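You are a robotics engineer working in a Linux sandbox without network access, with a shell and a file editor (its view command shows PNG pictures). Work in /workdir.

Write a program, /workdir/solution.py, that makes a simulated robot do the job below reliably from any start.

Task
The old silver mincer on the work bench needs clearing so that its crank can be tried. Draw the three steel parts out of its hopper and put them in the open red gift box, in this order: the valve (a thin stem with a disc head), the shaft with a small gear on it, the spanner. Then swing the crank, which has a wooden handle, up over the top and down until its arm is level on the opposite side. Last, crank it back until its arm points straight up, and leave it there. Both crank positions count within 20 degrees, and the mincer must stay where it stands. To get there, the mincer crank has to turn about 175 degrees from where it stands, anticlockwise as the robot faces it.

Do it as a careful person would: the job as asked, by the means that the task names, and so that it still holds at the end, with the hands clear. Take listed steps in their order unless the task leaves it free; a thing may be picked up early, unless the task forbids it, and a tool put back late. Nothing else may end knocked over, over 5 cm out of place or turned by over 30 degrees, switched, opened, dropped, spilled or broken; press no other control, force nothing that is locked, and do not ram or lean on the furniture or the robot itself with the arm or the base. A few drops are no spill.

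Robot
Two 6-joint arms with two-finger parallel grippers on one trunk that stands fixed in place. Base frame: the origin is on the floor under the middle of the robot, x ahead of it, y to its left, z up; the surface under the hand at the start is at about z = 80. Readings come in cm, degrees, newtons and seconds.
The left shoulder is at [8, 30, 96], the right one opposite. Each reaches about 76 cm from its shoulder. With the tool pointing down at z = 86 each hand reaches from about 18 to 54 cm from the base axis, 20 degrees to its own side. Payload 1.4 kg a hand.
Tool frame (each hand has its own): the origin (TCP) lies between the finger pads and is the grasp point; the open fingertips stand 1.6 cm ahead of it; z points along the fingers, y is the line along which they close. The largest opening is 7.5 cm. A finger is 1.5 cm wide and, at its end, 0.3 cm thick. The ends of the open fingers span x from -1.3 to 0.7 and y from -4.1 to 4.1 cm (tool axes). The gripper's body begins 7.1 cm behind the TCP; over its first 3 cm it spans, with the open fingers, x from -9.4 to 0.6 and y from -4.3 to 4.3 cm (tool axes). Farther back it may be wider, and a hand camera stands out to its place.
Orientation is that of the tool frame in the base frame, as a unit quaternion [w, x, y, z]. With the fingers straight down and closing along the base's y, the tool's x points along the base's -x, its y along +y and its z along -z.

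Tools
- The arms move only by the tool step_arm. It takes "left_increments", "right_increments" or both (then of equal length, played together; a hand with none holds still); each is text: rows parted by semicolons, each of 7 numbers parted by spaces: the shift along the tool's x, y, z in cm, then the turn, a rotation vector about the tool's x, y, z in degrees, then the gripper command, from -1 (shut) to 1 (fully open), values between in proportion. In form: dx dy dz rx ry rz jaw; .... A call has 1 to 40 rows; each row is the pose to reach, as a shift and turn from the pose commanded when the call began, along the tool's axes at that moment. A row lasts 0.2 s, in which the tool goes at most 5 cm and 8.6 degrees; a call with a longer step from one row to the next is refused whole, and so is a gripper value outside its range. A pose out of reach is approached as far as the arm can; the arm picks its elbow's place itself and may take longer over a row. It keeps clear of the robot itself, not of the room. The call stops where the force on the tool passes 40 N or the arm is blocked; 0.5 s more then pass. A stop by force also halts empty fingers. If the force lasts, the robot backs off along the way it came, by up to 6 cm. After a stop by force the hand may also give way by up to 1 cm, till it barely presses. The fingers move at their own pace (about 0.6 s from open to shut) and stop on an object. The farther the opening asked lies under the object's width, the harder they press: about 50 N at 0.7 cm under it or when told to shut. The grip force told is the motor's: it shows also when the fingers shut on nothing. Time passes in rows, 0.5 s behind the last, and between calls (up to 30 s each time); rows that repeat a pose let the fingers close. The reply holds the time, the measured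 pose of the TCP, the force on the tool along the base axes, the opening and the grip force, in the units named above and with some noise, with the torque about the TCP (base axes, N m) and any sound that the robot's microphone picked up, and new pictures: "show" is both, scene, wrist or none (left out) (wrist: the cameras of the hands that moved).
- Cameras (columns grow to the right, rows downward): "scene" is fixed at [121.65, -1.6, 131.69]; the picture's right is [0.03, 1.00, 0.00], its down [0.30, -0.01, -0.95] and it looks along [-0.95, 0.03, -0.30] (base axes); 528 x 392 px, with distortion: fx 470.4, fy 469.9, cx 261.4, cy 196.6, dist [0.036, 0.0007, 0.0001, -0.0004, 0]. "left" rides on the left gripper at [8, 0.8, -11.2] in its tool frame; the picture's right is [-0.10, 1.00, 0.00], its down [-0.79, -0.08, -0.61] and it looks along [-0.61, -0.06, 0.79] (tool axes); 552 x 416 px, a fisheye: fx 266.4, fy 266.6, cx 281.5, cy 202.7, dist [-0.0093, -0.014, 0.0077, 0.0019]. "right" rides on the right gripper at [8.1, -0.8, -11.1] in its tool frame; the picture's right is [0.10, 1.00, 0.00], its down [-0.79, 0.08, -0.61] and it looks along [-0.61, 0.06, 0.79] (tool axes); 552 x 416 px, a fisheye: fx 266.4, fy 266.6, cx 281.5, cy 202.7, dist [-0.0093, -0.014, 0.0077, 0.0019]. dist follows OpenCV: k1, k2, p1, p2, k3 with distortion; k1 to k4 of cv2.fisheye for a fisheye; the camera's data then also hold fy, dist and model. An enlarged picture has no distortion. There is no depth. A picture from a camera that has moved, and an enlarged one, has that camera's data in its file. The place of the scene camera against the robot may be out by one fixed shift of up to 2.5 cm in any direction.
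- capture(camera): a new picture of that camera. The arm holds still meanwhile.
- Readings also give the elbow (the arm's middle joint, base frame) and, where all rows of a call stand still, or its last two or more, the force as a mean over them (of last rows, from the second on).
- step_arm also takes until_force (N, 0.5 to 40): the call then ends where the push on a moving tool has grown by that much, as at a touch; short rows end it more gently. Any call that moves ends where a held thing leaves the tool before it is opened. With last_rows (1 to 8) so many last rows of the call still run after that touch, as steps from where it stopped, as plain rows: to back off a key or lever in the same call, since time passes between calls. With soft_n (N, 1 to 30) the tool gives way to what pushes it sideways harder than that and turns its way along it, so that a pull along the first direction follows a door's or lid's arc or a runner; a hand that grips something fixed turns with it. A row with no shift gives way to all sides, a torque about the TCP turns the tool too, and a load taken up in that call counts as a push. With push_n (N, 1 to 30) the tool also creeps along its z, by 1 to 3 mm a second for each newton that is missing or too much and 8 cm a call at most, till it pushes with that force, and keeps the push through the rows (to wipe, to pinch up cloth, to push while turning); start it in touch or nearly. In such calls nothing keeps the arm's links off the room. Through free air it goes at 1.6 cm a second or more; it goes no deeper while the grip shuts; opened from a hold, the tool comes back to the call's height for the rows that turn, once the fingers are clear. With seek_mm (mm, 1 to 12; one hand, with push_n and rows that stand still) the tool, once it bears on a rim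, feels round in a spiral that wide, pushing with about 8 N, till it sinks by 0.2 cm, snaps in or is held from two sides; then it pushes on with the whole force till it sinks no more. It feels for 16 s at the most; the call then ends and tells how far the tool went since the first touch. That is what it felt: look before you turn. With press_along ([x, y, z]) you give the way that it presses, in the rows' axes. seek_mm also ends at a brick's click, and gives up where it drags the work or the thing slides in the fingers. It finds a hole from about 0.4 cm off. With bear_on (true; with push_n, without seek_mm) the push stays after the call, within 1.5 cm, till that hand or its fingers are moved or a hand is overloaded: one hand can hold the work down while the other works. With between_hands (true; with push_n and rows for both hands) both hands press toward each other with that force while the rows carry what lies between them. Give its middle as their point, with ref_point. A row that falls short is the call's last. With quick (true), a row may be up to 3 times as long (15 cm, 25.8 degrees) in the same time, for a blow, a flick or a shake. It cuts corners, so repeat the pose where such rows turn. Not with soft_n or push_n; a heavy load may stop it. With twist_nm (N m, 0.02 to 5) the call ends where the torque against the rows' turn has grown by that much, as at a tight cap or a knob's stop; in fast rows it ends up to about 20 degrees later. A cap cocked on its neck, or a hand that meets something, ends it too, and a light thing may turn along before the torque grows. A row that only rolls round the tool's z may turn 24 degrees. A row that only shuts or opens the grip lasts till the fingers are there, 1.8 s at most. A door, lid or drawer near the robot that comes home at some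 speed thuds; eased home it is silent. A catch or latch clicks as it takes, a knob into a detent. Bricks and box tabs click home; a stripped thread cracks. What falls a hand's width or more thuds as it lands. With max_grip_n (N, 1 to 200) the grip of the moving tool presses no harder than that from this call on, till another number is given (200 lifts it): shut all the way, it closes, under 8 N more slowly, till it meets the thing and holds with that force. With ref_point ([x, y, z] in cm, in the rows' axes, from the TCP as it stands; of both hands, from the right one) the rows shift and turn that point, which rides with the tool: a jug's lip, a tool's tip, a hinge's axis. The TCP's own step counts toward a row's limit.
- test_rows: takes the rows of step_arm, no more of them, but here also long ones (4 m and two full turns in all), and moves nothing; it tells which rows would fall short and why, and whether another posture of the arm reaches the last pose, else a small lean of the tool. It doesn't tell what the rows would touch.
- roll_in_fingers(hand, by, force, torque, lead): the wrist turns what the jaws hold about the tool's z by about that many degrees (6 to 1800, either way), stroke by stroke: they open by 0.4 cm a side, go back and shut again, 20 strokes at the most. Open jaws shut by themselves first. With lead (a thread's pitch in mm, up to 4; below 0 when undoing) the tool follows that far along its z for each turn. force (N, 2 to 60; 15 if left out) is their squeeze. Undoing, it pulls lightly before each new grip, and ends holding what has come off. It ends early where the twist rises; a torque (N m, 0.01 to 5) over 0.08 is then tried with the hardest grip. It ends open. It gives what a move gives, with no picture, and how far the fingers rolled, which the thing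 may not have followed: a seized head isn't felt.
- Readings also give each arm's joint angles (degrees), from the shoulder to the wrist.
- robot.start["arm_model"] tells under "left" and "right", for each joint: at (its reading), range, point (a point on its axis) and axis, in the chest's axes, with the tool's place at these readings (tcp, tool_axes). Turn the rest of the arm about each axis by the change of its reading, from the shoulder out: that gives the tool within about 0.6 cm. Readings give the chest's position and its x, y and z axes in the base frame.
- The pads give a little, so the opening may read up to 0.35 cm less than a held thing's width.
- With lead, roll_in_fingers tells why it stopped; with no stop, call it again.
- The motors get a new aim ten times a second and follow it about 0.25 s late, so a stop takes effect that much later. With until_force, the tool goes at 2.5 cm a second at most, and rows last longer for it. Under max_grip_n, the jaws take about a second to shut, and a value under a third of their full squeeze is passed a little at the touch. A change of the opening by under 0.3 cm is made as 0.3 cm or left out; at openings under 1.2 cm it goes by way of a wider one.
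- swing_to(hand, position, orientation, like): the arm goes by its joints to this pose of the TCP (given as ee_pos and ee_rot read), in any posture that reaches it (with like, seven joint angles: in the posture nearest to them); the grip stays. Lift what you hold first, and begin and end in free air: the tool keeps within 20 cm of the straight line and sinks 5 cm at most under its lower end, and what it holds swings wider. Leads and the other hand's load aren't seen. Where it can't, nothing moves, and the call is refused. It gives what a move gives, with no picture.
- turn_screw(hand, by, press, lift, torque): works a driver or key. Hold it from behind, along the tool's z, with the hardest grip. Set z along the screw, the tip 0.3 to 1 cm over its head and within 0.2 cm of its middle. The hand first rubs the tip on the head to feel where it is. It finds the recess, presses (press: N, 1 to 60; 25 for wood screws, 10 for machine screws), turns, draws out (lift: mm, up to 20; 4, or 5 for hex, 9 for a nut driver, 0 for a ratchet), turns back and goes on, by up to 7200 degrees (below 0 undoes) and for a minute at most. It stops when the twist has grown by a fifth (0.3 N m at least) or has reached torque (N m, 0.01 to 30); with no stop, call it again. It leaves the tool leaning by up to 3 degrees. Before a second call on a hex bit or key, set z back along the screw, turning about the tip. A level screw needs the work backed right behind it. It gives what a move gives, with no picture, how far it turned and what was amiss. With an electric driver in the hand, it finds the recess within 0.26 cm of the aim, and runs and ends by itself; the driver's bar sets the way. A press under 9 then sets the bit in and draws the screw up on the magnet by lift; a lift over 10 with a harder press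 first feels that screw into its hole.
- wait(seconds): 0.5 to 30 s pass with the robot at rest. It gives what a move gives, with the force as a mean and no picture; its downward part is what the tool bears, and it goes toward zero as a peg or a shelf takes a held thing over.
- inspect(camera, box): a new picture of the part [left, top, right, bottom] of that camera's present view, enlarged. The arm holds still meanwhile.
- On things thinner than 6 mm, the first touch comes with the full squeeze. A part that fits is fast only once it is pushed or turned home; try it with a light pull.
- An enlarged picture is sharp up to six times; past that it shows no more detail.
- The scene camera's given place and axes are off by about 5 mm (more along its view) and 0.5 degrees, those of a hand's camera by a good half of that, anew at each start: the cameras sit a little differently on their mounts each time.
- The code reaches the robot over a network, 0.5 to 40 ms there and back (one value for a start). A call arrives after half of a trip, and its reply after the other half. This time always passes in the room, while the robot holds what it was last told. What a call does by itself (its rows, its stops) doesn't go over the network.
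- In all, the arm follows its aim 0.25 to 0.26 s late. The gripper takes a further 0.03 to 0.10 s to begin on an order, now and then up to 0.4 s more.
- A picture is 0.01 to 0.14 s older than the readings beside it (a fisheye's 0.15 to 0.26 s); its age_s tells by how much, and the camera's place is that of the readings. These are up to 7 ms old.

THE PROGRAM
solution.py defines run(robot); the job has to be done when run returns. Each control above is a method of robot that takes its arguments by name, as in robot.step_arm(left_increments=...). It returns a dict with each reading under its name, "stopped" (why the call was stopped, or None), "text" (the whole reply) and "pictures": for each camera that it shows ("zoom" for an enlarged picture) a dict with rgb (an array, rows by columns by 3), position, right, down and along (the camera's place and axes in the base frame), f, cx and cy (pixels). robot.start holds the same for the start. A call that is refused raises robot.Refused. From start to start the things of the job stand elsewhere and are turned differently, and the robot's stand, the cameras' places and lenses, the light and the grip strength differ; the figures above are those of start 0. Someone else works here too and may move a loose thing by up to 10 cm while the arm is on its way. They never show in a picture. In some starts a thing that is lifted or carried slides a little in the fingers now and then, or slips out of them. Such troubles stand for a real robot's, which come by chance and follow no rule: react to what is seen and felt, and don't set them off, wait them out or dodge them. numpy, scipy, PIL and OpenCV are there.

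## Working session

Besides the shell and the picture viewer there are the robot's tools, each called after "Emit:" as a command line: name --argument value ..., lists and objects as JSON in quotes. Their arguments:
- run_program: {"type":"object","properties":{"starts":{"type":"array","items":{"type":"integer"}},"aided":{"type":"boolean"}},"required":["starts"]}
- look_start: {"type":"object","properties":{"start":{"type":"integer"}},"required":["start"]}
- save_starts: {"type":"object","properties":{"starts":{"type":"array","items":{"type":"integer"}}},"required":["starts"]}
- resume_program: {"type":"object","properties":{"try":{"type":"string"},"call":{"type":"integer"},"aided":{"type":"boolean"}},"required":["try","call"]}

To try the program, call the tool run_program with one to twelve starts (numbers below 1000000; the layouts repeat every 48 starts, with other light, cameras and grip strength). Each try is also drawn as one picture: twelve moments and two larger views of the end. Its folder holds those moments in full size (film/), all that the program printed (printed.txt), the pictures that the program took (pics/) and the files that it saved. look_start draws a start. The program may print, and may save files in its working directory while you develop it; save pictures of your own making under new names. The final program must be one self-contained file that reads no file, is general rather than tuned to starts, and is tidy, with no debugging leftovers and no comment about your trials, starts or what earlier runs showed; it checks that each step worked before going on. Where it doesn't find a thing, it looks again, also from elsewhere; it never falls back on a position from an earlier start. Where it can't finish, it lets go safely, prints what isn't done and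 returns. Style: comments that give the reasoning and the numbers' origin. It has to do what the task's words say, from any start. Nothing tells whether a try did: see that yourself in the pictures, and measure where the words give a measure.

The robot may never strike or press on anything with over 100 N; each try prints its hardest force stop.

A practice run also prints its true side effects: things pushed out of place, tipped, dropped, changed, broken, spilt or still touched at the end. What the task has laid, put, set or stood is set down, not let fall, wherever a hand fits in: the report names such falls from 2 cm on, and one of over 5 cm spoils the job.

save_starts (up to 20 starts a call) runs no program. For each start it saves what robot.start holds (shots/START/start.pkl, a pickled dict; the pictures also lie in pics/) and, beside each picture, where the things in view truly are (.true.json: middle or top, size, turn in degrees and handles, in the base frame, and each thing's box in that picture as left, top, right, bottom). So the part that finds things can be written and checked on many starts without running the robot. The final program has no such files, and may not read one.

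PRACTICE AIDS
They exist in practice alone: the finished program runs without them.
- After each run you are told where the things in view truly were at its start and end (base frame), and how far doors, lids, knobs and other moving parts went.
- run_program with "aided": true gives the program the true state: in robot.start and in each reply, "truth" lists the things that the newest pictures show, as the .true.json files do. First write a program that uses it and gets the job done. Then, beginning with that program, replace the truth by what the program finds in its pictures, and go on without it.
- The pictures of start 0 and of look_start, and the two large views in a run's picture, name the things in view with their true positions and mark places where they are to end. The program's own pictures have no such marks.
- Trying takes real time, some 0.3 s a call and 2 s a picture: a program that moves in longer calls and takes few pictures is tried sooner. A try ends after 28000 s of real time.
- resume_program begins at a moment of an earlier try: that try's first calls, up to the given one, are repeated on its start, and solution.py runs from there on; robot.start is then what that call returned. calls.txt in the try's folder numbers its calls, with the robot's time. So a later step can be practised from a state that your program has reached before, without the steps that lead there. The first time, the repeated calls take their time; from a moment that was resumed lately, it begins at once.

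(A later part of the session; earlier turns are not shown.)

View /workdir/dev/m.png

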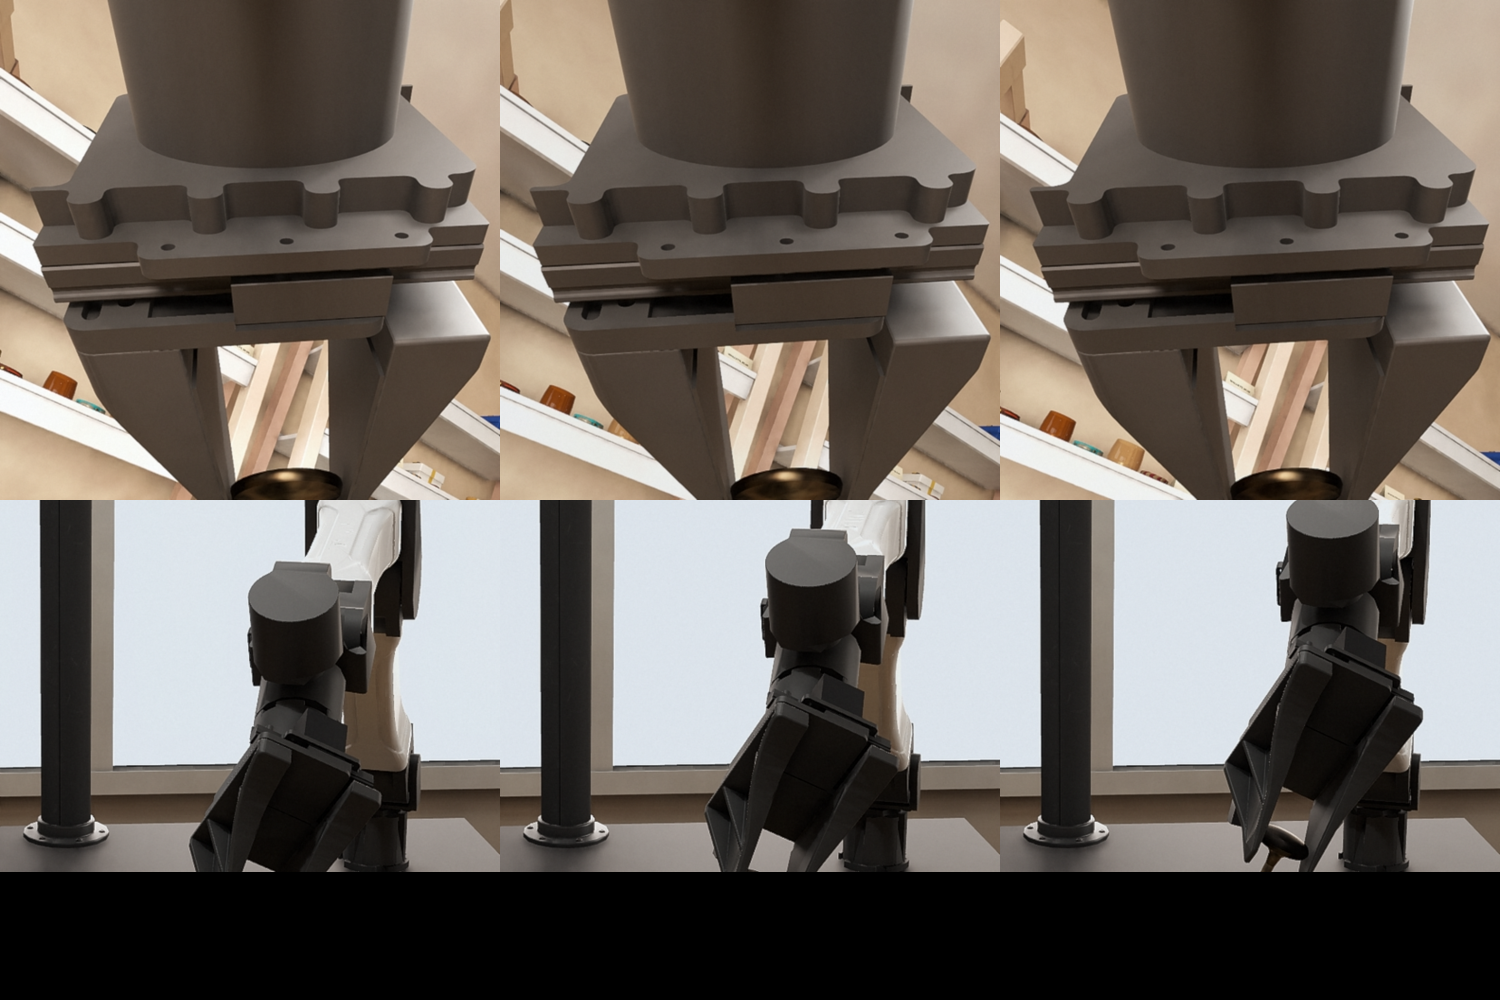

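Emit:
run_program --starts '[9688,9601,9602,9603,9604,9605,9606,9608,9609,9610,9611,9613]'

```text
start 9688: the program ran to its end; ended at 312 s after 222 calls; force stops 0; side effects: none; picture: runs/037_start9688/film.png
truly, at the start (base frame, cm): engine valve middle [63.3, 5.3, 97.8], turned 65.0 degrees; gift box middle [56.0, -14.9, 84.8], turned -180.0 degrees; pinion shaft middle [59.8, 1.8, 98.0], turned 65.0 degrees; old spanner middle [62.0, 5.2, 97.5], turned 65.0 degrees; mincer crank middle [52.6, -6.6, 91.9], turned to -56.8 degrees (shut 0.0, open 360.0); strap drawer middle [55.7, -30.0, 66.9], slid to 0.0 (shut 0.0, open 32.0); tag drawer middle [55.7, 20.5, 66.9], slid to 0.0 (shut 0.0, open 32.0); ribbon bracelet middle [67.5, 29.0, 81.1], turned -90.0 degrees; leather key fob middle [70.0, -25.9, 80.3], turned -90.0 degrees; mincer ornament middle [65.8, 4.9, 87.8], turned 90.0 degrees; corded bracelet middle [70.0, -44.0, 80.8], turned -90.0 degrees; sponge middle [70.0, 45.0, 81.6]; care card middle [68.5, -12.2, 80.1], turned -90.0 degrees; mincer ring nut middle [67.3, 5.1, 90.7], turned to 0.0 degrees (shut 0.0, open 120.0); leather key fob middle [76.5, -25.9, 80.3], turned -90.0 degrees; ribbon bracelet middle [77.5, -35.0, 81.2], turned -90.0 degrees
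truly, at the end (base frame, cm): engine valve middle [53.8, -17.3, 81.4], turned 104.0 degrees; gift box middle [56.0, -14.9, 84.8], turned -180.0 degrees; mincer crank middle [52.5, 5.5, 102.4], turned to 28.2 degrees (shut 0.0, open 360.0); ribbon bracelet middle [67.5, 29.0, 81.1], turned -90.0 degrees; mincer ornament middle [65.7, 4.8, 87.8], turned 88.0 degrees; corded bracelet middle [70.0, -44.0, 80.8], turned -90.0 degrees; mincer ring nut middle [67.3, 4.9, 90.7], turned to 0.0 degrees (shut 0.0, open 120.0); sponge middle [70.0, 45.0, 81.6]; leather key fob middle [70.0, -25.9, 80.3], turned -90.0 degrees; leather strap middle [66.5, -65.0, 80.2], turned -92.0 degrees; brown fob key ring middle [70.0, -21.8, 80.3], turned to -0.1 degrees (shut -120.0, open 120.0); tag drawer middle [55.7, 20.5, 66.9], slid to 0.0 (shut 0.0, open 32.0); ribbon bracelet middle [77.5, -35.0, 81.2], turned -90.0 degrees; strap drawer middle [55.7, -30.0, 66.9], slid to 0.0 (shut 0.0, open 32.0)
truly, parts that move: mincer crank turns from 0 (shut) to 360 (open) degrees: -56.8 at the start, -57.3 to 116.9 on the way, 28.2 at the end; strap drawer slides from 0 (shut) to 320 (open) mm: 0 at the start, 0 to 0 on the way, 0 at the end; tag drawer slides from 0 (shut) to 320 (open) mm: 0 at the start, 0 to 0 on the way, 0 at the end; mincer ring nut turns from 0 (shut) to 120 (open) degrees: 0 at the start, 0 to 0 on the way, 0 at the end; teal fob key ring turns from -120 (shut) to 120 (open) degrees: -0.1 at the start, -0.1 to -0.1 on the way, -0.1 at the end; brown fob key ring turns from -120 (shut) to 120 (open) degrees: -0.1 at the start, -0.1 to -0.1 on the way, -0.1 at the end; brown fob rivet slides from 0 (shut) to 3 (open) mm: 0 at the start, 0 to 0 on the way, 0 at the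 end; teal fob rivet slides from 0 (shut) to 3 (open) mm: 0 at the start, 0 to 0 on the way, 0 at the end
Done: the three parts are in the gift box, and the crank has been over and stands upright.

start 9601: the program ran to its end; ended at 290 s after 221 calls; force stops 0; side effects: none; picture: runs/037_start9601/film.png
truly, at the start (base frame, cm): engine valve middle [73.3, 10.3, 97.8], turned 65.0 degrees; gift box middle [53.3, -23.0, 84.8], turned -88.0 degrees; pinion shaft middle [69.8, 6.8, 98.0], turned 65.0 degrees; old spanner middle [72.0, 10.2, 97.5], turned 65.0 degrees; mincer crank middle [62.6, -1.6, 91.9], turned to -56.8 degrees (shut 0.0, open 360.0); strap drawer middle [65.7, -25.0, 66.9], slid to 0.0 (shut 0.0, open 32.0); tag drawer middle [65.7, 25.5, 66.9], slid to 0.0 (shut 0.0, open 32.0); mincer ornament middle [75.8, 9.9, 87.8], turned 90.0 degrees; ribbon bracelet middle [77.5, 34.0, 81.1], turned -90.0 degrees; corded bracelet middle [80.0, -39.0, 80.8], turned -90.0 degrees; leather key fob middle [80.0, -20.9, 80.3], turned -90.0 degrees; mincer ring nut middle [77.3, 10.1, 90.7], turned to 0.0 degrees (shut 0.0, open 120.0); brown fob key ring middle [80.0, -16.8, 80.3], turned to -0.1 degrees (shut -120.0, open 120.0)
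truly, at the end (base frame, cm): engine valve middle [53.0, -22.5, 81.4], turned 83.0 degrees; gift box middle [53.3, -23.0, 84.8], turned -88.0 degrees; pinion shaft middle [53.2, -24.8, 81.5], turned -97.0 degrees; old spanner middle [53.1, -19.6, 81.3], turned 16.0 degrees; mincer crank middle [62.5, 10.4, 102.4], turned to 28.3 degrees (shut 0.0, open 360.0); mincer ornament middle [75.8, 9.8, 87.8], turned 89.0 degrees; mincer ring nut middle [77.3, 10.0, 90.7], turned to 0.0 degrees (shut 0.0, open 120.0); ribbon bracelet middle [77.5, 34.0, 81.1], turned -90.0 degrees; corded bracelet middle [80.0, -39.0, 80.8], turned -90.0 degrees; leather strap middle [76.5, -60.0, 80.2], turned -92.0 degrees; sponge middle [80.0, 50.0, 81.6]; tag drawer middle [65.7, 25.5, 66.9], slid to 0.0 (shut 0.0, open 32.0); leather strap middle [82.0, -58.0, 80.2], turned -90.0 degrees; leather key fob middle [80.0, -20.9, 80.3], turned -90.0 degrees; box lid middle [89.2, 31.0, 83.2], turned -86.0 degrees
truly, parts that move: mincer crank turns from 0 (shut) to 360 (open) degrees: -56.8 at the start, -57.3 to 119.1 on the way, 28.3 at the end; strap drawer slides from 0 (shut) to 320 (open) mm: 0 at the start, 0 to 0 on the way, 0 at the end; tag drawer slides from 0 (shut) to 320 (open) mm: 0 at the start, 0 to 0 on the way, 0 at the end; mincer ring nut turns from 0 (shut) to 120 (open) degrees: 0 at the start, 0 to 0 on the way, 0 at the end; brown fob key ring turns from -120 (shut) to 120 (open) degrees: -0.1 at the start, -0.1 to -0.1 on the way, -0.1 at the end; brown fob rivet slides from 0 (shut) to 3 (open) mm: 0 at the start, 0 to 0 on the way, 0 at the end; teal fob rivet slides from 0 (shut) to 3 (open) mm: 0 at the start, 0 to 0 on the way, 0 at the end; teal fob key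 ring turns from -120 (shut) to 120 (open) degrees: -0.1 at the start, -0.1 to -0.1 on the way, -0.1 at the end
Done: the three parts are in the gift box, and the crank has been over and stands upright.

start 9602: the program ran to its end; ended at 304 s after 239 calls; force stops 0; side effects: none; picture: runs/037_start9602/film.png
truly, at the start (base frame, cm): engine valve middle [73.3, 5.3, 97.8], turned 65.0 degrees; gift box middle [59.8, -33.9, 84.8], turned -19.0 degrees; pinion shaft middle [69.8, 1.8, 98.0], turned 65.0 degrees; old spanner middle [72.0, 5.2, 97.5], turned 65.0 degrees; mincer crank middle [62.6, -6.6, 91.9], turned to -56.8 degrees (shut 0.0, open 360.0); strap drawer middle [65.7, -30.0, 66.9], slid to 0.0 (shut 0.0, open 32.0); tag drawer middle [65.7, 20.5, 66.9], slid to 0.0 (shut 0.0, open 32.0); ribbon bracelet middle [77.5, 29.0, 81.1], turned -90.0 degrees; leather key fob middle [80.0, -25.9, 80.3], turned -90.0 degrees; mincer ornament middle [75.8, 4.9, 87.8], turned 90.0 degrees; care card middle [78.5, -12.2, 80.1], turned -90.0 degrees; sponge middle [80.0, 45.0, 81.6]; corded bracelet middle [80.0, -44.0, 80.8], turned -90.0 degrees; mincer ring nut middle [77.3, 5.1, 90.7], turned to 0.0 degrees (shut 0.0, open 120.0)
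truly, at the end (base frame, cm): engine valve middle [60.5, -31.4, 81.4], turned -79.0 degrees; gift box middle [59.8, -33.9, 84.8], turned -19.0 degrees; pinion shaft middle [59.4, -34.4, 81.6], turned -127.0 degrees; old spanner middle [60.6, -30.0, 81.7], turned -132.0 degrees; mincer crank middle [62.5, 5.3, 102.4], turned to 28.4 degrees (shut 0.0, open 360.0); mincer ornament middle [75.8, 4.9, 87.8], turned 89.0 degrees; ribbon bracelet middle [77.5, 29.0, 81.1], turned -90.0 degrees; mincer ring nut middle [77.3, 5.0, 90.7], turned to 0.0 degrees (shut 0.0, open 120.0); corded bracelet middle [80.0, -44.0, 80.8], turned -90.0 degrees; sponge middle [80.0, 45.0, 81.6]; leather key fob middle [80.0, -25.9, 80.3], turned -90.0 degrees; leather strap middle [76.5, -65.0, 80.2], turned -92.0 degrees; tag drawer middle [65.7, 20.5, 66.9], slid to 0.0 (shut 0.0, open 32.0); brown fob key ring middle [80.0, -21.8, 80.3], turned to -0.1 degrees (shut -120.0, open 120.0); box lid middle [89.2, 26.0, 83.2], turned -86.0 degrees
truly, parts that move: mincer crank turns from 0 (shut) to 360 (open) degrees: -56.8 at the start, -57.3 to 116.5 on the way, 28.4 at the end; strap drawer slides from 0 (shut) to 320 (open) mm: 0 at the start, 0 to 0 on the way, 0 at the end; tag drawer slides from 0 (shut) to 320 (open) mm: 0 at the start, 0 to 0 on the way, 0 at the end; mincer ring nut turns from 0 (shut) to 120 (open) degrees: 0 at the start, 0 to 0 on the way, 0 at the end; brown fob key ring turns from -120 (shut) to 120 (open) degrees: -0.1 at the start, -0.1 to -0.1 on the way, -0.1 at the end; press ram slides from 0 (shut) to 30 (open) mm: 0 at the start, 0 to 0 on the way, 0 at the end; teal fob rivet slides from 0 (shut) to 3 (open) mm: 0 at the start, 0 to 0 on the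 way, 0 at the end; teal fob key ring turns from -120 (shut) to 120 (open) degrees: -0.1 at the start, -0.1 to -0.1 on the way, -0.1 at the end
Done: the three parts are in the gift box, and the crank has been over and stands upright.

start 9603: the program ran to its end; ended at 296 s after 225 calls; force stops 0; side effects: none; picture: runs/037_start9603/film.png
truly, at the start (base frame, cm): engine valve middle [63.3, 5.3, 97.8], turned 65.0 degrees; gift box middle [54.0, -19.4, 84.8], turned 82.0 degrees; pinion shaft middle [59.8, 1.8, 98.0], turned 65.0 degrees; old spanner middle [62.0, 5.2, 97.5], turned 65.0 degrees; mincer crank middle [52.6, -6.6, 91.9], turned to -56.8 degrees (shut 0.0, open 360.0); strap drawer middle [55.7, -30.0, 66.9], slid to 0.0 (shut 0.0, open 32.0); tag drawer middle [55.7, 20.5, 66.9], slid to 0.0 (shut 0.0, open 32.0); ribbon bracelet middle [67.5, 29.0, 81.1], turned -90.0 degrees; leather key fob middle [70.0, -25.9, 80.3], turned -90.0 degrees; brown fob key ring middle [70.0, -21.8, 80.3], turned to -0.1 degrees (shut -120.0, open 120.0); mincer ornament middle [65.8, 4.9, 87.8], turned 90.0 degrees; sponge middle [70.0, 45.0, 81.6]; care card middle [68.5, -12.2, 80.1], turned -90.0 degrees; mincer ring nut middle [67.3, 5.1, 90.7], turned to 0.0 degrees (shut 0.0, open 120.0); leather key fob middle [76.5, -25.9, 80.3], turned -90.0 degrees; ribbon bracelet middle [77.5, -35.0, 81.2], turned -90.0 degrees
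truly, at the end (base frame, cm): engine valve middle [53.8, -18.4, 81.4], turned -57.0 degrees; gift box middle [54.0, -19.4, 84.8], turned 82.0 degrees; old spanner middle [54.1, -17.0, 82.1], turned -9.0 degrees; mincer crank middle [52.5, 5.6, 102.4], turned to 28.4 degrees (shut 0.0, open 360.0); ribbon bracelet middle [67.5, 29.0, 81.1], turned -90.0 degrees; mincer ornament middle [65.7, 4.8, 87.8], turned 88.0 degrees; corded bracelet middle [70.0, -44.0, 80.8], turned -90.0 degrees; mincer ring nut middle [67.3, 5.0, 90.7], turned to 0.0 degrees (shut 0.0, open 120.0); sponge middle [70.0, 45.0, 81.6]; leather key fob middle [70.0, -25.9, 80.3], turned -90.0 degrees; leather strap middle [66.5, -65.0, 80.2], turned -92.0 degrees; ribbon bracelet middle [77.5, -35.0, 81.2], turned -90.0 degrees; strap drawer middle [55.7, -30.0, 66.9], slid to 0.0 (shut 0.0, open 32.0); tag drawer middle [55.7, 20.5, 66.9], slid to 0.0 (shut 0.0, open 32.0)
truly, parts that move: mincer crank turns from 0 (shut) to 360 (open) degrees: -56.8 at the start, -57.2 to 116.9 on the way, 28.4 at the end; strap drawer slides from 0 (shut) to 320 (open) mm: 0 at the start, 0 to 0 on the way, 0 at the end; tag drawer slides from 0 (shut) to 320 (open) mm: 0 at the start, 0 to 0 on the way, 0 at the end; brown fob key ring turns from -120 (shut) to 120 (open) degrees: -0.1 at the start, -0.1 to -0.1 on the way, -0.1 at the end; mincer ring nut turns from 0 (shut) to 120 (open) degrees: 0 at the start, 0 to 0 on the way, 0 at the end; teal fob key ring turns from -120 (shut) to 120 (open) degrees: -0.1 at the start, -0.1 to -0.1 on the way, -0.1 at the end; teal fob rivet slides from 0 (shut) to 3 (open) mm: 0 at the start, 0 to 0 on the way, 0 at the end; brown fob rivet slides from 0 (shut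) to 3 (open) mm: 0 at the start, 0 to 0 on the way, 0 at the end
Done: the three parts are in the gift box, and the crank has been over and stands upright.

start 9604: the program ran to its end; ended at 293 s after 219 calls; force stops 0; side effects: none; picture: runs/037_start9604/film.png
truly, at the start (base frame, cm): engine valve middle [68.3, 10.3, 97.8], turned 65.0 degrees; gift box middle [48.6, -26.1, 84.8], turned 4.0 degrees; pinion shaft middle [64.8, 6.8, 98.0], turned 65.0 degrees; old spanner middle [67.0, 10.2, 97.5], turned 65.0 degrees; mincer crank middle [57.6, -1.6, 91.9], turned to -56.8 degrees (shut 0.0, open 360.0); tag drawer middle [60.7, 25.5, 66.9], slid to 0.0 (shut 0.0, open 32.0); ribbon bracelet middle [72.5, 34.0, 81.1], turned -90.0 degrees; mincer ornament middle [70.8, 9.9, 87.8], turned 90.0 degrees; strap drawer middle [60.7, -25.0, 66.9], slid to 0.0 (shut 0.0, open 32.0); mincer ring nut middle [72.3, 10.1, 90.7], turned to 0.0 degrees (shut 0.0, open 120.0); sponge middle [75.0, 50.0, 81.6]; box lid middle [84.2, 31.0, 83.2], turned -86.0 degrees
truly, at the end (base frame, cm): engine valve middle [48.4, -25.5, 81.4], turned -71.0 degrees; gift box middle [48.6, -26.1, 84.8], turned 4.0 degrees; pinion shaft middle [48.2, -28.3, 81.6], turned 71.0 degrees; old spanner middle [48.6, -23.2, 81.3], turned 10.0 degrees; mincer crank middle [57.5, 10.6, 102.4], turned to 28.9 degrees (shut 0.0, open 360.0); mincer ornament middle [70.8, 9.8, 87.8], turned 89.0 degrees; mincer ring nut middle [72.3, 9.9, 90.7], turned to 0.0 degrees (shut 0.0, open 120.0); ribbon bracelet middle [72.5, 34.0, 81.1], turned -90.0 degrees; corded bracelet middle [75.0, -39.0, 80.8], turned -90.0 degrees; leather strap middle [71.5, -60.0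, 80.2], turned -92.0 degrees; tag drawer middle [60.7, 25.5, 66.9], slid to 0.0 (shut 0.0, open 32.0); sponge middle [75.0, 50.0, 81.6]; leather strap middle [77.0, -58.0, 80.2], turned -90.0 degrees; box lid middle [84.2, 31.0, 83.2], turned -86.0 degrees
truly, parts that move: mincer crank turns from 0 (shut) to 360 (open) degrees: -56.8 at the start, -57.3 to 116.6 on the way, 28.9 at the end; tag drawer slides from 0 (shut) to 320 (open) mm: 0 at the start, 0 to 0 on the way, 0 at the end; strap drawer slides from 0 (shut) to 320 (open) mm: 0 at the start, 0 to 0 on the way, 0 at the end; mincer ring nut turns from 0 (shut) to 120 (open) degrees: 0 at the start, 0 to 0 on the way, 0 at the end; brown fob key ring turns from -120 (shut) to 120 (open) degrees: -0.1 at the start, -0.1 to -0.1 on the way, -0.1 at the end; teal fob key ring turns from -120 (shut) to 120 (open) degrees: -0.1 at the start, -0.1 to -0.1 on the way, -0.1 at the end; brown fob rivet slides from 0 (shut) to 3 (open) mm: 0 at the start, 0 to 0 on the way, 0 at the end; teal fob rivet slides from 0 (shut) to 3 (open) mm: 0 at the start, 0 to 0 on the way, 0 at the end
Done: the three parts are in the gift box, and the crank has been over and stands upright.

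start 9605: the program ran to its end; ended at 308 s after 233 calls; force stops 0; side effects: none; picture: runs/037_start9605/film.png
truly, at the start (base frame, cm): engine valve middle [68.3, 5.3, 97.8], turned 65.0 degrees; gift box middle [58.2, -32.5, 84.8], turned -177.0 degrees; pinion shaft middle [64.8, 1.8, 98.0], turned 65.0 degrees; old spanner middle [67.0, 5.2, 97.5], turned 65.0 degrees; mincer crank middle [57.6, -6.6, 91.9], turned to -56.8 degrees (shut 0.0, open 360.0); strap drawer middle [60.7, -30.0, 66.9], slid to 0.0 (shut 0.0, open 32.0); tag drawer middle [60.7, 20.5, 66.9], slid to 0.0 (shut 0.0, open 32.0); ribbon bracelet middle [72.5, 29.0, 81.1], turned -90.0 degrees; leather key fob middle [75.0, -25.9, 80.3], turned -90.0 degrees; brown fob key ring middle [75.0, -21.8, 80.3], turned to -0.1 degrees (shut -120.0, open 120.0); mincer ornament middle [70.8, 4.9, 87.8], turned 90.0 degrees; corded bracelet middle [75.0, -44.0, 80.8], turned -90.0 degrees; care card middle [73.5, -12.2, 80.1], turned -90.0 degrees; sponge middle [75.0, 45.0, 81.6]; mincer ring nut middle [72.3, 5.1, 90.7], turned to 0.0 degrees (shut 0.0, open 120.0); leather key fob middle [81.5, -25.9, 80.3], turned -90.0 degrees
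truly, at the end (base frame, cm): engine valve middle [58.2, -33.6, 81.4], turned -35.0 degrees; gift box middle [58.2, -32.5, 84.8], turned -177.0 degrees; pinion shaft middle [57.8, -30.8, 81.5], turned 108.0 degrees; old spanner middle [57.1, -35.0, 81.6], turned -78.0 degrees; mincer crank middle [57.5, 5.5, 102.4], turned to 28.6 degrees (shut 0.0, open 360.0); ribbon bracelet middle [72.5, 29.0, 81.1], turned -90.0 degrees; mincer ornament middle [70.7, 4.8, 87.8], turned 89.0 degrees; corded bracelet middle [75.0, -44.0, 80.8], turned -90.0 degrees; mincer ring nut middle [72.3, 4.9, 90.7], turned to 0.0 degrees (shut 0.0, open 120.0); sponge middle [75.0, 45.0, 81.6]; leather key fob middle [75.0, -25.9, 80.3], turned -90.0 degrees; leather strap middle [71.5, -65.0, 80.2], turned -92.0 degrees; brown fob key ring middle [75.0, -21.8, 80.3], turned to -0.1 degrees (shut -120.0, open 120.0); ribbon bracelet middle [82.5, -35.0, 81.2], turned -90.0 degrees; tag drawer middle [60.7, 20.5, 66.9], slid to 0.0 (shut 0.0, open 32.0); strap drawer middle [60.7, -30.0, 66.9], slid to 0.0 (shut 0.0, open 32.0)
truly, parts that move: mincer crank turns from 0 (shut) to 360 (open) degrees: -56.8 at the start, -57.3 to 117.3 on the way, 28.6 at the end; strap drawer slides from 0 (shut) to 320 (open) mm: 0 at the start, 0 to 0 on the way, 0 at the end; tag drawer slides from 0 (shut) to 320 (open) mm: 0 at the start, 0 to 0 on the way, 0 at the end; brown fob key ring turns from -120 (shut) to 120 (open) degrees: -0.1 at the start, -0.1 to -0.1 on the way, -0.1 at the end; mincer ring nut turns from 0 (shut) to 120 (open) degrees: 0 at the start, 0 to 0 on the way, 0 at the end; teal fob key ring turns from -120 (shut) to 120 (open) degrees: -0.1 at the start, -0.1 to -0.1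 on the way, -0.1 at the end; brown fob rivet slides from 0 (shut) to 3 (open) mm: 0 at the start, 0 to 0 on the way, 0 at the end; teal fob rivet slides from 0 (shut) to 3 (open) mm: 0 at the start, 0 to 0 on the way, 0 at the end
Done: the three parts are in the gift box, and the crank has been over and stands upright.

start 9606: the program ran to its end; ended at 289 s after 217 calls; force stops 0; side effects: none; picture: runs/037_start9606/film.png
truly, at the start (base frame, cm): engine valve middle [68.3, 5.3, 97.8], turned 65.0 degrees; gift box middle [58.2, -25.1, 84.8], turned -54.0 degrees; pinion shaft middle [64.8, 1.8, 98.0], turned 65.0 degrees; old spanner middle [67.0, 5.2, 97.5], turned 65.0 degrees; mincer crank middle [57.6, -6.6, 91.9], turned to -56.8 degrees (shut 0.0, open 360.0); strap drawer middle [60.7, -30.0, 66.9], slid to 0.0 (shut 0.0, open 32.0); tag drawer middle [60.7, 20.5, 66.9], slid to 0.0 (shut 0.0, open 32.0); ribbon bracelet middle [72.5, 29.0, 81.1], turned -90.0 degrees; leather key fob middle [75.0, -25.9, 80.3], turned -90.0 degrees; brown fob key ring middle [75.0, -21.8, 80.3], turned to -0.1 degrees (shut -120.0, open 120.0); mincer ornament middle [70.8, 4.9, 87.8], turned 90.0 degrees; care card middle [73.5, -12.2, 80.1], turned -90.0 degrees; sponge middle [75.0, 45.0, 81.6]; mincer ring nut middle [72.3, 5.1, 90.7], turned to 0.0 degrees (shut 0.0, open 120.0); leather key fob middle [81.5, -25.9, 80.3], turned -90.0 degrees; ribbon bracelet middle [82.5, -35.0, 81.2], turned -90.0 degrees
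truly, at the end (base frame, cm): engine valve middle [58.7, -27.1, 81.4], turned 72.0 degrees; gift box middle [58.2, -25.1, 84.8], turned -54.0 degrees; old spanner middle [56.8, -22.5, 81.9], turned -141.0 degrees; mincer crank middle [57.5, 5.4, 102.4], turned to 27.8 degrees (shut 0.0, open 360.0); ribbon bracelet middle [72.5, 29.0, 81.1], turned -90.0 degrees; mincer ornament middle [70.7, 4.8, 87.8], turned 88.0 degrees; corded bracelet middle [75.0, -44.0, 80.8], turned -90.0 degrees; mincer ring nut middle [72.3, 4.9, 90.7], turned to 0.0 degrees (shut 0.0, open 120.0); sponge middle [75.0, 45.0, 81.6]; leather key fob middle [75.0, -25.9, 80.3], turned -90.0 degrees; leather strap middle [71.5, -65.0, 80.2], turned -92.0 degrees; brown fob key ring middle [75.0, -21.8, 80.3], turned to -0.1 degrees (shut -120.0, open 120.0); ribbon bracelet middle [82.5, -35.0, 81.2], turned -90.0 degrees; strap drawer middle [60.7, -30.0, 66.9], slid to 0.0 (shut 0.0, open 32.0); tag drawer middle [60.7, 20.5, 66.9], slid to 0.0 (shut 0.0, open 32.0)
truly, parts that move: mincer crank turns from 0 (shut) to 360 (open) degrees: -56.8 at the start, -57.6 to 119.2 on the way, 27.8 at the end; strap drawer slides from 0 (shut) to 320 (open) mm: 0 at the start, 0 to 0 on the way, 0 at the end; tag drawer slides from 0 (shut) to 320 (open) mm: 0 at the start, 0 to 0 on the way, 0 at the end; brown fob key ring turns from -120 (shut) to 120 (open) degrees: -0.1 at the start, -0.1 to -0.1 on the way, -0.1 at the end; mincer ring nut turns from 0 (shut) to 120 (open) degrees: 0 at the start, 0 to 0 on the way, 0 at the end; brown fob rivet slides from 0 (shut) to 3 (open) mm: 0 at the start, 0 to 0 on the way, 0 at the end; press ram slides from 0 (shut) to 30 (open) mm: 0 at the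 start, 0 to 0 on the way, 0 at the end; teal fob rivet slides from 0 (shut) to 3 (open) mm: 0 at the start, 0 to 0 on the way, 0 at the end
Done: the three parts are in the gift box, and the crank has been over and stands upright.

start 9608: the program ran to its end; ended at 308 s after 231 calls; force stops 0; side effects: none; picture: runs/037_start9608/film.png
truly, at the start (base frame, cm): engine valve middle [68.3, 5.3, 97.8], turned 65.0 degrees; gift box middle [55.1, -32.7, 84.8], turned 164.0 degrees; pinion shaft middle [64.8, 1.8, 98.0], turned 65.0 degrees; old spanner middle [67.0, 5.2, 97.5], turned 65.0 degrees; mincer crank middle [57.6, -6.6, 91.9], turned to -56.8 degrees (shut 0.0, open 360.0); strap drawer middle [60.7, -30.0, 66.9], slid to 0.0 (shut 0.0, open 32.0); tag drawer middle [60.7, 20.5, 66.9], slid to 0.0 (shut 0.0, open 32.0); ribbon bracelet middle [72.5, 29.0, 81.1], turned -90.0 degrees; leather key fob middle [75.0, -25.9, 80.3], turned -90.0 degrees; mincer ornament middle [70.8, 4.9, 87.8], turned 90.0 degrees; corded bracelet middle [75.0, -44.0, 80.8], turned -90.0 degrees; care card middle [73.5, -12.2, 80.1], turned -90.0 degrees; sponge middle [75.0, 45.0, 81.6]; mincer ring nut middle [72.3, 5.1, 90.7], turned to 0.0 degrees (shut 0.0, open 120.0); leather key fob middle [81.5, -25.9, 80.3], turned -90.0 degrees; ribbon bracelet middle [82.5, -35.0, 81.2], turned -90.0 degrees
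truly, at the end (base frame, cm): engine valve middle [53.8, -32.6, 81.4], turned -60.0 degrees; gift box middle [55.1, -32.7, 84.8], turned 164.0 degrees; pinion shaft middle [53.8, -34.8, 81.6], turned 65.0 degrees; old spanner middle [56.5, -28.8, 80.6], turned -93.0 degrees; mincer crank middle [57.5, 5.5, 102.4], turned to 28.5 degrees (shut 0.0, open 360.0); ribbon bracelet middle [72.5, 29.0, 81.1], turned -90.0 degrees; corded bracelet middle [75.0, -44.0, 80.8], turned -90.0 degrees; mincer ornament middle [70.8, 4.8, 87.8], turned 89.0 degrees; mincer ring nut middle [72.3, 5.0, 90.7], turned to 0.0 degrees (shut 0.0, open 120.0); leather key fob middle [75.0, -25.9, 80.3], turned -90.0 degrees; sponge middle [75.0, 45.0, 81.6]; brown fob key ring middle [75.0, -21.8, 80.3], turned to -0.1 degrees (shut -120.0, open 120.0); ribbon bracelet middle [82.5, -35.0, 81.2], turned -90.0 degrees; leather strap middle [71.5, -65.0, 80.2], turned -92.0 degrees; strap drawer middle [60.7, -30.0, 66.9], slid to 0.0 (shut 0.0, open 32.0); tag drawer middle [60.7, 20.5, 66.9], slid to 0.0 (shut 0.0, open 32.0)
truly, parts that move: mincer crank turns from 0 (shut) to 360 (open) degrees: -56.8 at the start, -57.4 to 117.4 on the way, 28.5 at the end; strap drawer slides from 0 (shut) to 320 (open) mm: 0 at the start, 0 to 0 on the way, 0 at the end; tag drawer slides from 0 (shut) to 320 (open) mm: 0 at the start, 0 to 0 on the way, 0 at the end; mincer ring nut turns from 0 (shut) to 120 (open) degrees: 0 at the start, 0 to 0 on the way, 0 at the end; brown fob rivet slides from 0 (shut) to 3 (open) mm: 0 at the start, 0 to 0 on the way, 0 at the end; brown fob key ring turns from -120 (shut) to 120 (open) degrees: -0.1 at the start, -0.1 to -0.1 on the way, -0.1 at the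 end; teal fob key ring turns from -120 (shut) to 120 (open) degrees: -0.1 at the start, -0.1 to -0.1 on the way, -0.1 at the end; teal fob rivet slides from 0 (shut) to 3 (open) mm: 0 at the start, 0 to 0 on the way, 0 at the end
Done: the three parts are in the gift box, and the crank has been over and stands upright.

start 9609: the program ran to its end; ended at 966 s after 581 calls; force stops 0; side effects: pinion shaft on the floor; picture: runs/037_start9609/film.png
truly, at the start (base frame, cm): engine valve middle [63.3, 0.3, 97.8], turned 65.0 degrees; gift box middle [54.7, -43.7, 84.8], turned 75.0 degrees; pinion shaft middle [59.8, -3.2, 98.0], turned 65.0 degrees; old spanner middle [62.0, 0.2, 97.5], turned 65.0 degrees; mincer crank middle [52.6, -11.6, 91.9], turned to -56.8 degrees (shut 0.0, open 360.0); strap drawer middle [55.7, -35.0, 66.9], slid to 0.0 (shut 0.0, open 32.0); ribbon bracelet middle [67.5, 24.0, 81.1], turned -90.0 degrees; tag drawer middle [55.7, 15.5, 66.9], slid to 0.0 (shut 0.0, open 32.0); leather key fob middle [70.0, -30.9, 80.3], turned -90.0 degrees; brown fob key ring middle [70.0, -26.8, 80.3], turned to -0.1 degrees (shut -120.0, open 120.0); sponge middle [70.0, 40.0, 81.6]; care card middle [68.5, -17.2, 80.1], turned -90.0 degrees; corded bracelet middle [70.0, -49.0, 80.8], turned -90.0 degrees; mincer ornament middle [65.8, -0.1, 87.8], turned 90.0 degrees; leather key fob middle [76.5, -30.9, 80.3], turned -90.0 degrees; ribbon bracelet middle [77.5, -40.0, 81.2], turned -90.0 degrees
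truly, at the end (base frame, cm): engine valve middle [54.4, -43.4, 81.4], turned -83.0 degrees; gift box middle [54.7, -43.7, 84.8], turned 75.0 degrees; pinion shaft middle [45.6, -41.9, 1.2], turned 61.0 degrees; old spanner middle [62.1, 0.2, 97.5], turned 65.0 degrees; mincer crank middle [52.6, -11.3, 88.1], turned to -75.6 degrees (shut 0.0, open 360.0); ribbon bracelet middle [67.5, 24.0, 81.1], turned -90.0 degrees; sponge middle [70.0, 40.0, 81.6]; corded bracelet middle [70.0, -49.0, 80.8], turned -90.0 degrees; mincer ornament middle [65.8, -0.1, 87.8], turned 90.0 degrees; leather key fob middle [70.0, -30.9, 80.3], turned -90.0 degrees; brown fob key ring middle [70.0, -26.8, 80.3], turned to -0.1 degrees (shut -120.0, open 120.0); mincer ring nut middle [67.3, 0.1, 90.7], turned to 0.0 degrees (shut 0.0, open 120.0); strap drawer middle [55.7, -35.0, 66.9], slid to 0.0 (shut 0.0, open 32.0); ribbon bracelet middle [77.5, -40.0, 81.2], turned -90.0 degrees
truly, parts that move: mincer crank turns from 0 (shut) to 360 (open) degrees: -56.8 at the start, -75.6 to -56.8 on the way, -75.6 at the end; strap drawer slides from 0 (shut) to 320 (open) mm: 0 at the start, 0 to 0 on the way, 0 at the end; tag drawer slides from 0 (shut) to 320 (open) mm: 0 at the start, 0 to 0 on the way, 0 at the end; brown fob key ring turns from -120 (shut) to 120 (open) degrees: -0.1 at the start, -0.1 to -0.1 on the way, -0.1 at the end; mincer ring nut turns from 0 (shut) to 120 (open) degrees: 0 at the start, 0 to 0 on the way, 0 at the end; teal fob key ring turns from -120 (shut) to 120 (open) degrees: -0.1 at the start, -0.1 to -0.1 on the way, -0.1 at the end; brown fob rivet slides from 0 (shut) to 3 (open) mm: 0 at the start, 0 to 0 on the way, 0 at the end; teal fob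 rivet slides from 0 (shut) to 3 (open) mm: 0 at the start, 0 to 0 on the way, 0 at the end
Trouble: the part has slipped out of the right hand
Trouble: the part has slipped out of the right hand
Trouble: the shaft isn't found
Trouble: the shaft isn't found
Trouble: the shaft isn't found
Trouble: the shaft isn't found
Not done: the shaft into the gift box; the spanner into the gift box; the crank over to level; the crank back to upright

start 9610: the program ran to its end; ended at 299 s after 227 calls; force stops 0; side effects: none; picture: runs/037_start9610/film.png
truly, at the start (base frame, cm): engine valve middle [68.3, 5.3, 97.8], turned 65.0 degrees; gift box middle [48.3, -27.0, 84.8], turned 105.0 degrees; pinion shaft middle [64.8, 1.8, 98.0], turned 65.0 degrees; old spanner middle [67.0, 5.2, 97.5], turned 65.0 degrees; mincer crank middle [57.6, -6.6, 91.9], turned to -56.8 degrees (shut 0.0, open 360.0); tag drawer middle [60.7, 20.5, 66.9], slid to 0.0 (shut 0.0, open 32.0); ribbon bracelet middle [72.5, 29.0, 81.1], turned -90.0 degrees; strap drawer middle [60.7, -30.0, 66.9], slid to 0.0 (shut 0.0, open 32.0); mincer ornament middle [70.8, 4.9, 87.8], turned 90.0 degrees; sponge middle [75.0, 45.0, 81.6]; mincer ring nut middle [72.3, 5.1, 90.7], turned to 0.0 degrees (shut 0.0, open 120.0); box lid middle [84.2, 26.0, 83.2], turned -86.0 degrees
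truly, at the end (base frame, cm): engine valve middle [47.5, -27.3, 81.4], turned 53.0 degrees; gift box middle [48.3, -27.0, 84.8], turned 105.0 degrees; pinion shaft middle [47.4, -24.6, 81.5], turned -64.0 degrees; old spanner middle [48.9, -30.0, 81.3], turned 2.0 degrees; mincer crank middle [57.5, 5.4, 102.4], turned to 28.2 degrees (shut 0.0, open 360.0); ribbon bracelet middle [72.5, 29.0, 81.1], turned -90.0 degrees; mincer ornament middle [70.8, 4.8, 87.8], turned 89.0 degrees; corded bracelet middle [75.0, -44.0, 80.8], turned -90.0 degrees; mincer ring nut middle [72.3, 5.0, 90.7], turned to 0.0 degrees (shut 0.0, open 120.0); sponge middle [75.0, 45.0, 81.6]; leather key fob middle [75.0, -25.9, 80.3], turned -90.0 degrees; leather strap middle [71.5, -65.0, 80.2], turned -92.0 degrees; brown fob key ring middle [75.0, -21.8, 80.3], turned to -0.1 degrees (shut -120.0, open 120.0); tag drawer middle [60.7, 20.5, 66.9], slid to 0.0 (shut 0.0, open 32.0); ribbon bracelet middle [82.5, -35.0, 81.2], turned -90.0 degrees; strap drawer middle [60.7, -30.0, 66.9], slid to 0.0 (shut 0.0, open 32.0)
truly, parts that move: mincer crank turns from 0 (shut) to 360 (open) degrees: -56.8 at the start, -57.4 to 117.6 on the way, 28.2 at the end; tag drawer slides from 0 (shut) to 320 (open) mm: 0 at the start, 0 to 0 on the way, 0 at the end; strap drawer slides from 0 (shut) to 320 (open) mm: 0 at the start, 0 to 0 on the way, 0 at the end; mincer ring nut turns from 0 (shut) to 120 (open) degrees: 0 at the start, 0 to 0 on the way, 0 at the end; brown fob rivet slides from 0 (shut) to 3 (open) mm: 0 at the start, 0 to 0 on the way, 0 at the end; brown fob key ring turns from -120 (shut) to 120 (open) degrees: -0.1 at the start, -0.1 to -0.1 on the way, -0.1 at the end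; teal fob key ring turns from -120 (shut) to 120 (open) degrees: -0.1 at the start, -0.1 to -0.1 on the way, -0.1 at the end; teal fob rivet slides from 0 (shut) to 3 (open) mm: 0 at the start, 0 to 0 on the way, 0 at the end
Done: the three parts are in the gift box, and the crank has been over and stands upright.

start 9611: the program ran to its end; ended at 295 s after 225 calls; force stops 0; side effects: none; picture: runs/037_start9611/film.png
truly, at the start (base frame, cm): engine valve middle [68.3, 10.3, 97.8], turned 65.0 degrees; gift box middle [60.5, -36.0, 84.8], turned -163.0 degrees; pinion shaft middle [64.8, 6.8, 98.0], turned 65.0 degrees; old spanner middle [67.0, 10.2, 97.5], turned 65.0 degrees; mincer crank middle [57.6, -1.6, 91.9], turned to -56.8 degrees (shut 0.0, open 360.0); tag drawer middle [60.7, 25.5, 66.9], slid to 0.0 (shut 0.0, open 32.0); strap drawer middle [60.7, -25.0, 66.9], slid to 0.0 (shut 0.0, open 32.0); ribbon bracelet middle [72.5, 34.0, 81.1], turned -90.0 degrees; mincer ornament middle [70.8, 9.9, 87.8], turned 90.0 degrees; corded bracelet middle [75.0, -39.0, 80.8], turned -90.0 degrees; leather key fob middle [75.0, -20.9, 80.3], turned -90.0 degrees; mincer ring nut middle [72.3, 10.1, 90.7], turned to 0.0 degrees (shut 0.0, open 120.0); brown fob key ring middle [75.0, -16.8, 80.3], turned to -0.1 degrees (shut -120.0, open 120.0); sponge middle [75.0, 50.0, 81.6]; care card middle [73.5, -7.2, 80.1], turned -90.0 degrees; ribbon bracelet middle [82.5, -30.0, 81.2], turned -90.0 degrees
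truly, at the end (base frame, cm): engine valve middle [60.8, -33.6, 81.4], turned -90.0 degrees; gift box middle [60.8, -35.9, 84.8], turned -164.0 degrees; pinion shaft middle [61.9, -38.8, 81.6], turned 80.0 degrees; old spanner middle [59.5, -32.4, 80.6], turned 102.0 degrees; mincer crank middle [57.5, 10.7, 102.4], turned to 28.6 degrees (shut 0.0, open 360.0); mincer ornament middle [70.7, 9.8, 87.8], turned 88.0 degrees; mincer ring nut middle [72.3, 9.9, 90.7], turned to 0.0 degrees (shut 0.0, open 120.0); ribbon bracelet middle [72.5, 34.0, 81.1], turned -90.0 degrees; corded bracelet middle [75.0, -39.0, 80.8], turned -90.0 degrees; leather strap middle [71.5, -60.0, 80.2], turned -92.0 degrees; tag drawer middle [60.7, 25.5, 66.9], slid to 0.0 (shut 0.0, open 32.0); sponge middle [75.0, 50.0, 81.6]
truly, parts that move: mincer crank turns from 0 (shut) to 360 (open) degrees: -56.8 at the start, -57.4 to 117.1 on the way, 28.6 at the end; tag drawer slides from 0 (shut) to 320 (open) mm: 0 at the start, 0 to 0 on the way, 0 at the end; strap drawer slides from 0 (shut) to 320 (open) mm: 0 at the start, 0 to 0 on the way, 0 at the end; mincer ring nut turns from 0 (shut) to 120 (open) degrees: 0 at the start, 0 to 0 on the way, 0 at the end; brown fob key ring turns from -120 (shut) to 120 (open) degrees: -0.1 at the start, -0.1 to -0.1 on the way, -0.1 at the end; teal fob key ring turns from -120 (shut) to 120 (open) degrees: -0.1 at the start, -0.1 to -0.1 on the way, -0.1 at the end; teal fob rivet slides from 0 (shut) to 3 (open) mm: 0 at the start, 0 to 0 on the way, 0 at the end; brown fob rivet slides from 0 (shut) to 3 (open) mm: 0 at the start, 0 to 0 on the way, 0 at the end
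Done: the three parts are in the gift box, and the crank has been over and stands upright.

start 9613: the program ran to its end; ended at 292 s after 221 calls; force stops 0; side effects: none; picture: runs/037_start9613/film.png
truly, at the start (base frame, cm): engine valve middle [63.3, 5.3, 97.8], turned 65.0 degrees; gift box middle [52.7, -40.4, 84.8], turned -59.0 degrees; pinion shaft middle [59.8, 1.8, 98.0], turned 65.0 degrees; old spanner middle [62.0, 5.2, 97.5], turned 65.0 degrees; mincer crank middle [52.6, -6.6, 91.9], turned to -56.8 degrees (shut 0.0, open 360.0); strap drawer middle [55.7, -30.0, 66.9], slid to 0.0 (shut 0.0, open 32.0); tag drawer middle [55.7, 20.5, 66.9], slid to 0.0 (shut 0.0, open 32.0); ribbon bracelet middle [67.5, 29.0, 81.1], turned -90.0 degrees; leather key fob middle [70.0, -25.9, 80.3], turned -90.0 degrees; brown fob key ring middle [70.0, -21.8, 80.3], turned to -0.1 degrees (shut -120.0, open 120.0); mincer ornament middle [65.8, 4.9, 87.8], turned 90.0 degrees; corded bracelet middle [70.0, -44.0, 80.8], turned -90.0 degrees; sponge middle [70.0, 45.0, 81.6]; care card middle [68.5, -12.2, 80.1], turned -90.0 degrees; mincer ring nut middle [67.3, 5.1, 90.7], turned to 0.0 degrees (shut 0.0, open 120.0); leather key fob middle [76.5, -25.9, 80.3], turned -90.0 degrees
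truly, at the end (base frame, cm): engine valve middle [52.9, -39.8, 81.4], turned -88.0 degrees; gift box middle [52.7, -40.4, 84.8], turned -59.0 degrees; pinion shaft middle [53.4, -43.2, 81.5], turned 89.0 degrees; old spanner middle [55.2, -38.5, 82.2], turned -59.0 degrees; mincer crank middle [52.5, 5.6, 102.4], turned to 28.3 degrees (shut 0.0, open 360.0); ribbon bracelet middle [67.5, 29.0, 81.1], turned -90.0 degrees; mincer ornament middle [65.7, 4.8, 87.8], turned 88.0 degrees; mincer ring nut middle [67.2, 4.9, 90.7], turned to 0.0 degrees (shut 0.0, open 120.0); corded bracelet middle [70.0, -44.0, 80.8], turned -90.0 degrees; sponge middle [70.0, 45.0, 81.6]; leather key fob middle [70.0, -25.9, 80.3], turned -90.0 degrees; leather strap middle [66.5, -65.0, 80.2], turned -92.0 degrees; tag drawer middle [55.7, 20.5, 66.9], slid to 0.0 (shut 0.0, open 32.0)
truly, parts that move: mincer crank turns from 0 (shut) to 360 (open) degrees: -56.8 at the start, -57.3 to 117.2 on the way, 28.3 at the end; strap drawer slides from 0 (shut) to 320 (open) mm: 0 at the start, 0 to 0 on the way, 0 at the end; tag drawer slides from 0 (shut) to 320 (open) mm: 0 at the start, 0 to 0 on the way, 0 at the end; brown fob key ring turns from -120 (shut) to 120 (open) degrees: -0.1 at the start, -0.1 to -0.1 on the way, -0.1 at the end; mincer ring nut turns from 0 (shut) to 120 (open) degrees: 0 at the start, 0 to 0 on the way, 0 at the end; brown fob rivet slides from 0 (shut) to 3 (open) mm: 0 at the start, 0 to 0 on the way, 0 at the end; teal fob key ring turns from -120 (shut) to 120 (open) degrees: -0.1 at the start, -0.1 to -0.1 on the way, -0.1 at the end; teal fob rivet slides from 0 (shut) to 3 (open) mm: 0 at the start, 0 to 0 on the way, 0 at the end
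Done: the three parts are in the gift box, and the crank has been over and stands upright.
```

```bash
cd /workdir && grep -n wait runs/037_start9609/calls.txt; ls runs/037_start9609/film; awk '$1>=95 && $1<=185' runs/037_start9609/calls.txt | awk '{printf "%s:%s%s ", $1,$2,($4=="step_arm"?"":"("substr($4,1,4)")")}'; echo; ls runs/037_start9609/pics | grep png | tr '\n' ' ' | cut -c1-1100
```

```text
99:99 132.3 s wait
156:156 233.2 s wait
00_0s.png
01_32s.png
02_66s.png
03_114s.png
04_163s.png
05_229s.png
06_319s.png
07_443s.png
08_589s.png
09_730s.png
10_856s.png
11_966s.png
95:125.1 96:125.1(insp) 97:127.6 98:130.8 99:132.3(wait) 100:133.1 101:137.4 102:138.1 103:139.0 104:142.8 105:144.3 106:146.2 107:146.3(insp) 108:147.4(capt) 109:149.9 110:151.4 111:151.5(capt) 112:152.4(capt) 113:154.5 114:154.5(insp) 115:156.1(insp) 116:159.3 117:161.2 118:161.3(insp) 119:162.9(insp) 120:165.9 121:168.0 122:168.0(insp) 123:169.7(insp) 124:172.8 125:175.7 126:175.7(insp) 127:177.4(insp) 128:181.3 129:182.8 130:182.8(insp) 131:184.6(insp) 132:187.3 133:189.3 134:189.4(insp) 135:191.5(insp) 136:194.4 137:197.7 138:197.8(insp) 139:199.5(insp) 140:203.8 141:205.7 142:205.8(insp) 143:207.5(insp) 144:210.4 145:212.3 146:216.6 147:217.5 148:217.6(insp) 149:219.5 150:219.5(insp) 151:221.5 152:222.6 153:224.0 154:229.4 155:231.7 156:233.2(wait) 157:234.0 158:234.7 159:235.6 160:239.6 161:240.7 162:242.7 163:242.8(insp) 164:243.8(capt) 165:246.3 166:247.8 167:247.9(capt) 168:248.8(capt) 169:250.9 170:250.9(insp) 171:252.6(insp) 172:255.9 173:258.6 174:258.7(insp) 175:260.4(insp) 176:264.1 177:266.2 178:266.2(insp) 179:268.0(insp) 180:271.1 181:273.0 182:273.1(insp) 183:274.7(insp) 184:277.5 185:279.5 
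000_left.png 000_right.png 000_scene.png 010_left.png 012_zoom.png 013_left.png 017_right.png 018_right.png 021_zoom.png 024_zoom.png 036_zoom.png 041_zoom.png 044_zoom.png 045_zoom.png 054_zoom.png 060_right.png 065_right.png 066_zoom.png 079_zoom.png 080_zoom.png 087_zoom.png 090_zoom.png 101_zoom.png 106_zoom.png 108_zoom.png 109_zoom.png 117_zoom.png 131_zoom.png 132_left.png 135_right.png 136_right.png 139_zoom.png 140_zoom.png 143_zoom.png 144_zoom.png 148_zoom.png 149_zoom.png 153_zoom.png 154_zoom.png 158_zoom.png 159_zoom.png 162_zoom.png 163_zoom.png 167_zoom.png 168_zoom.png 172_zoom.png 173_zoom.png 179_zoom.png 181_zoom.png 196_zoom.png 197_left.png 200_right.png 201_right.png 203_zoom.png 204_zoom.png 208_zoom.png 209_zoom.png 212_zoom.png 213_zoom.png 217_zoom.png 218_zoom.png 221_zoom.png 222_zoom.png 226_zoom.png 227_zoom.png 230_zoom.png 231_zoom.png 234_zoom.png 235_zoom.png 239_zoom.png 240_zoom.png 243_zoom.png 244_zoom.png 248_zoom.png 249_zoom.png 254_zoom.png 255_zoom.png 259_zoom.png 260_zoom.png 263_zoom.png 264_zoom.png 267_zoom.png 268_zoom.png 272_zoom.pn
```

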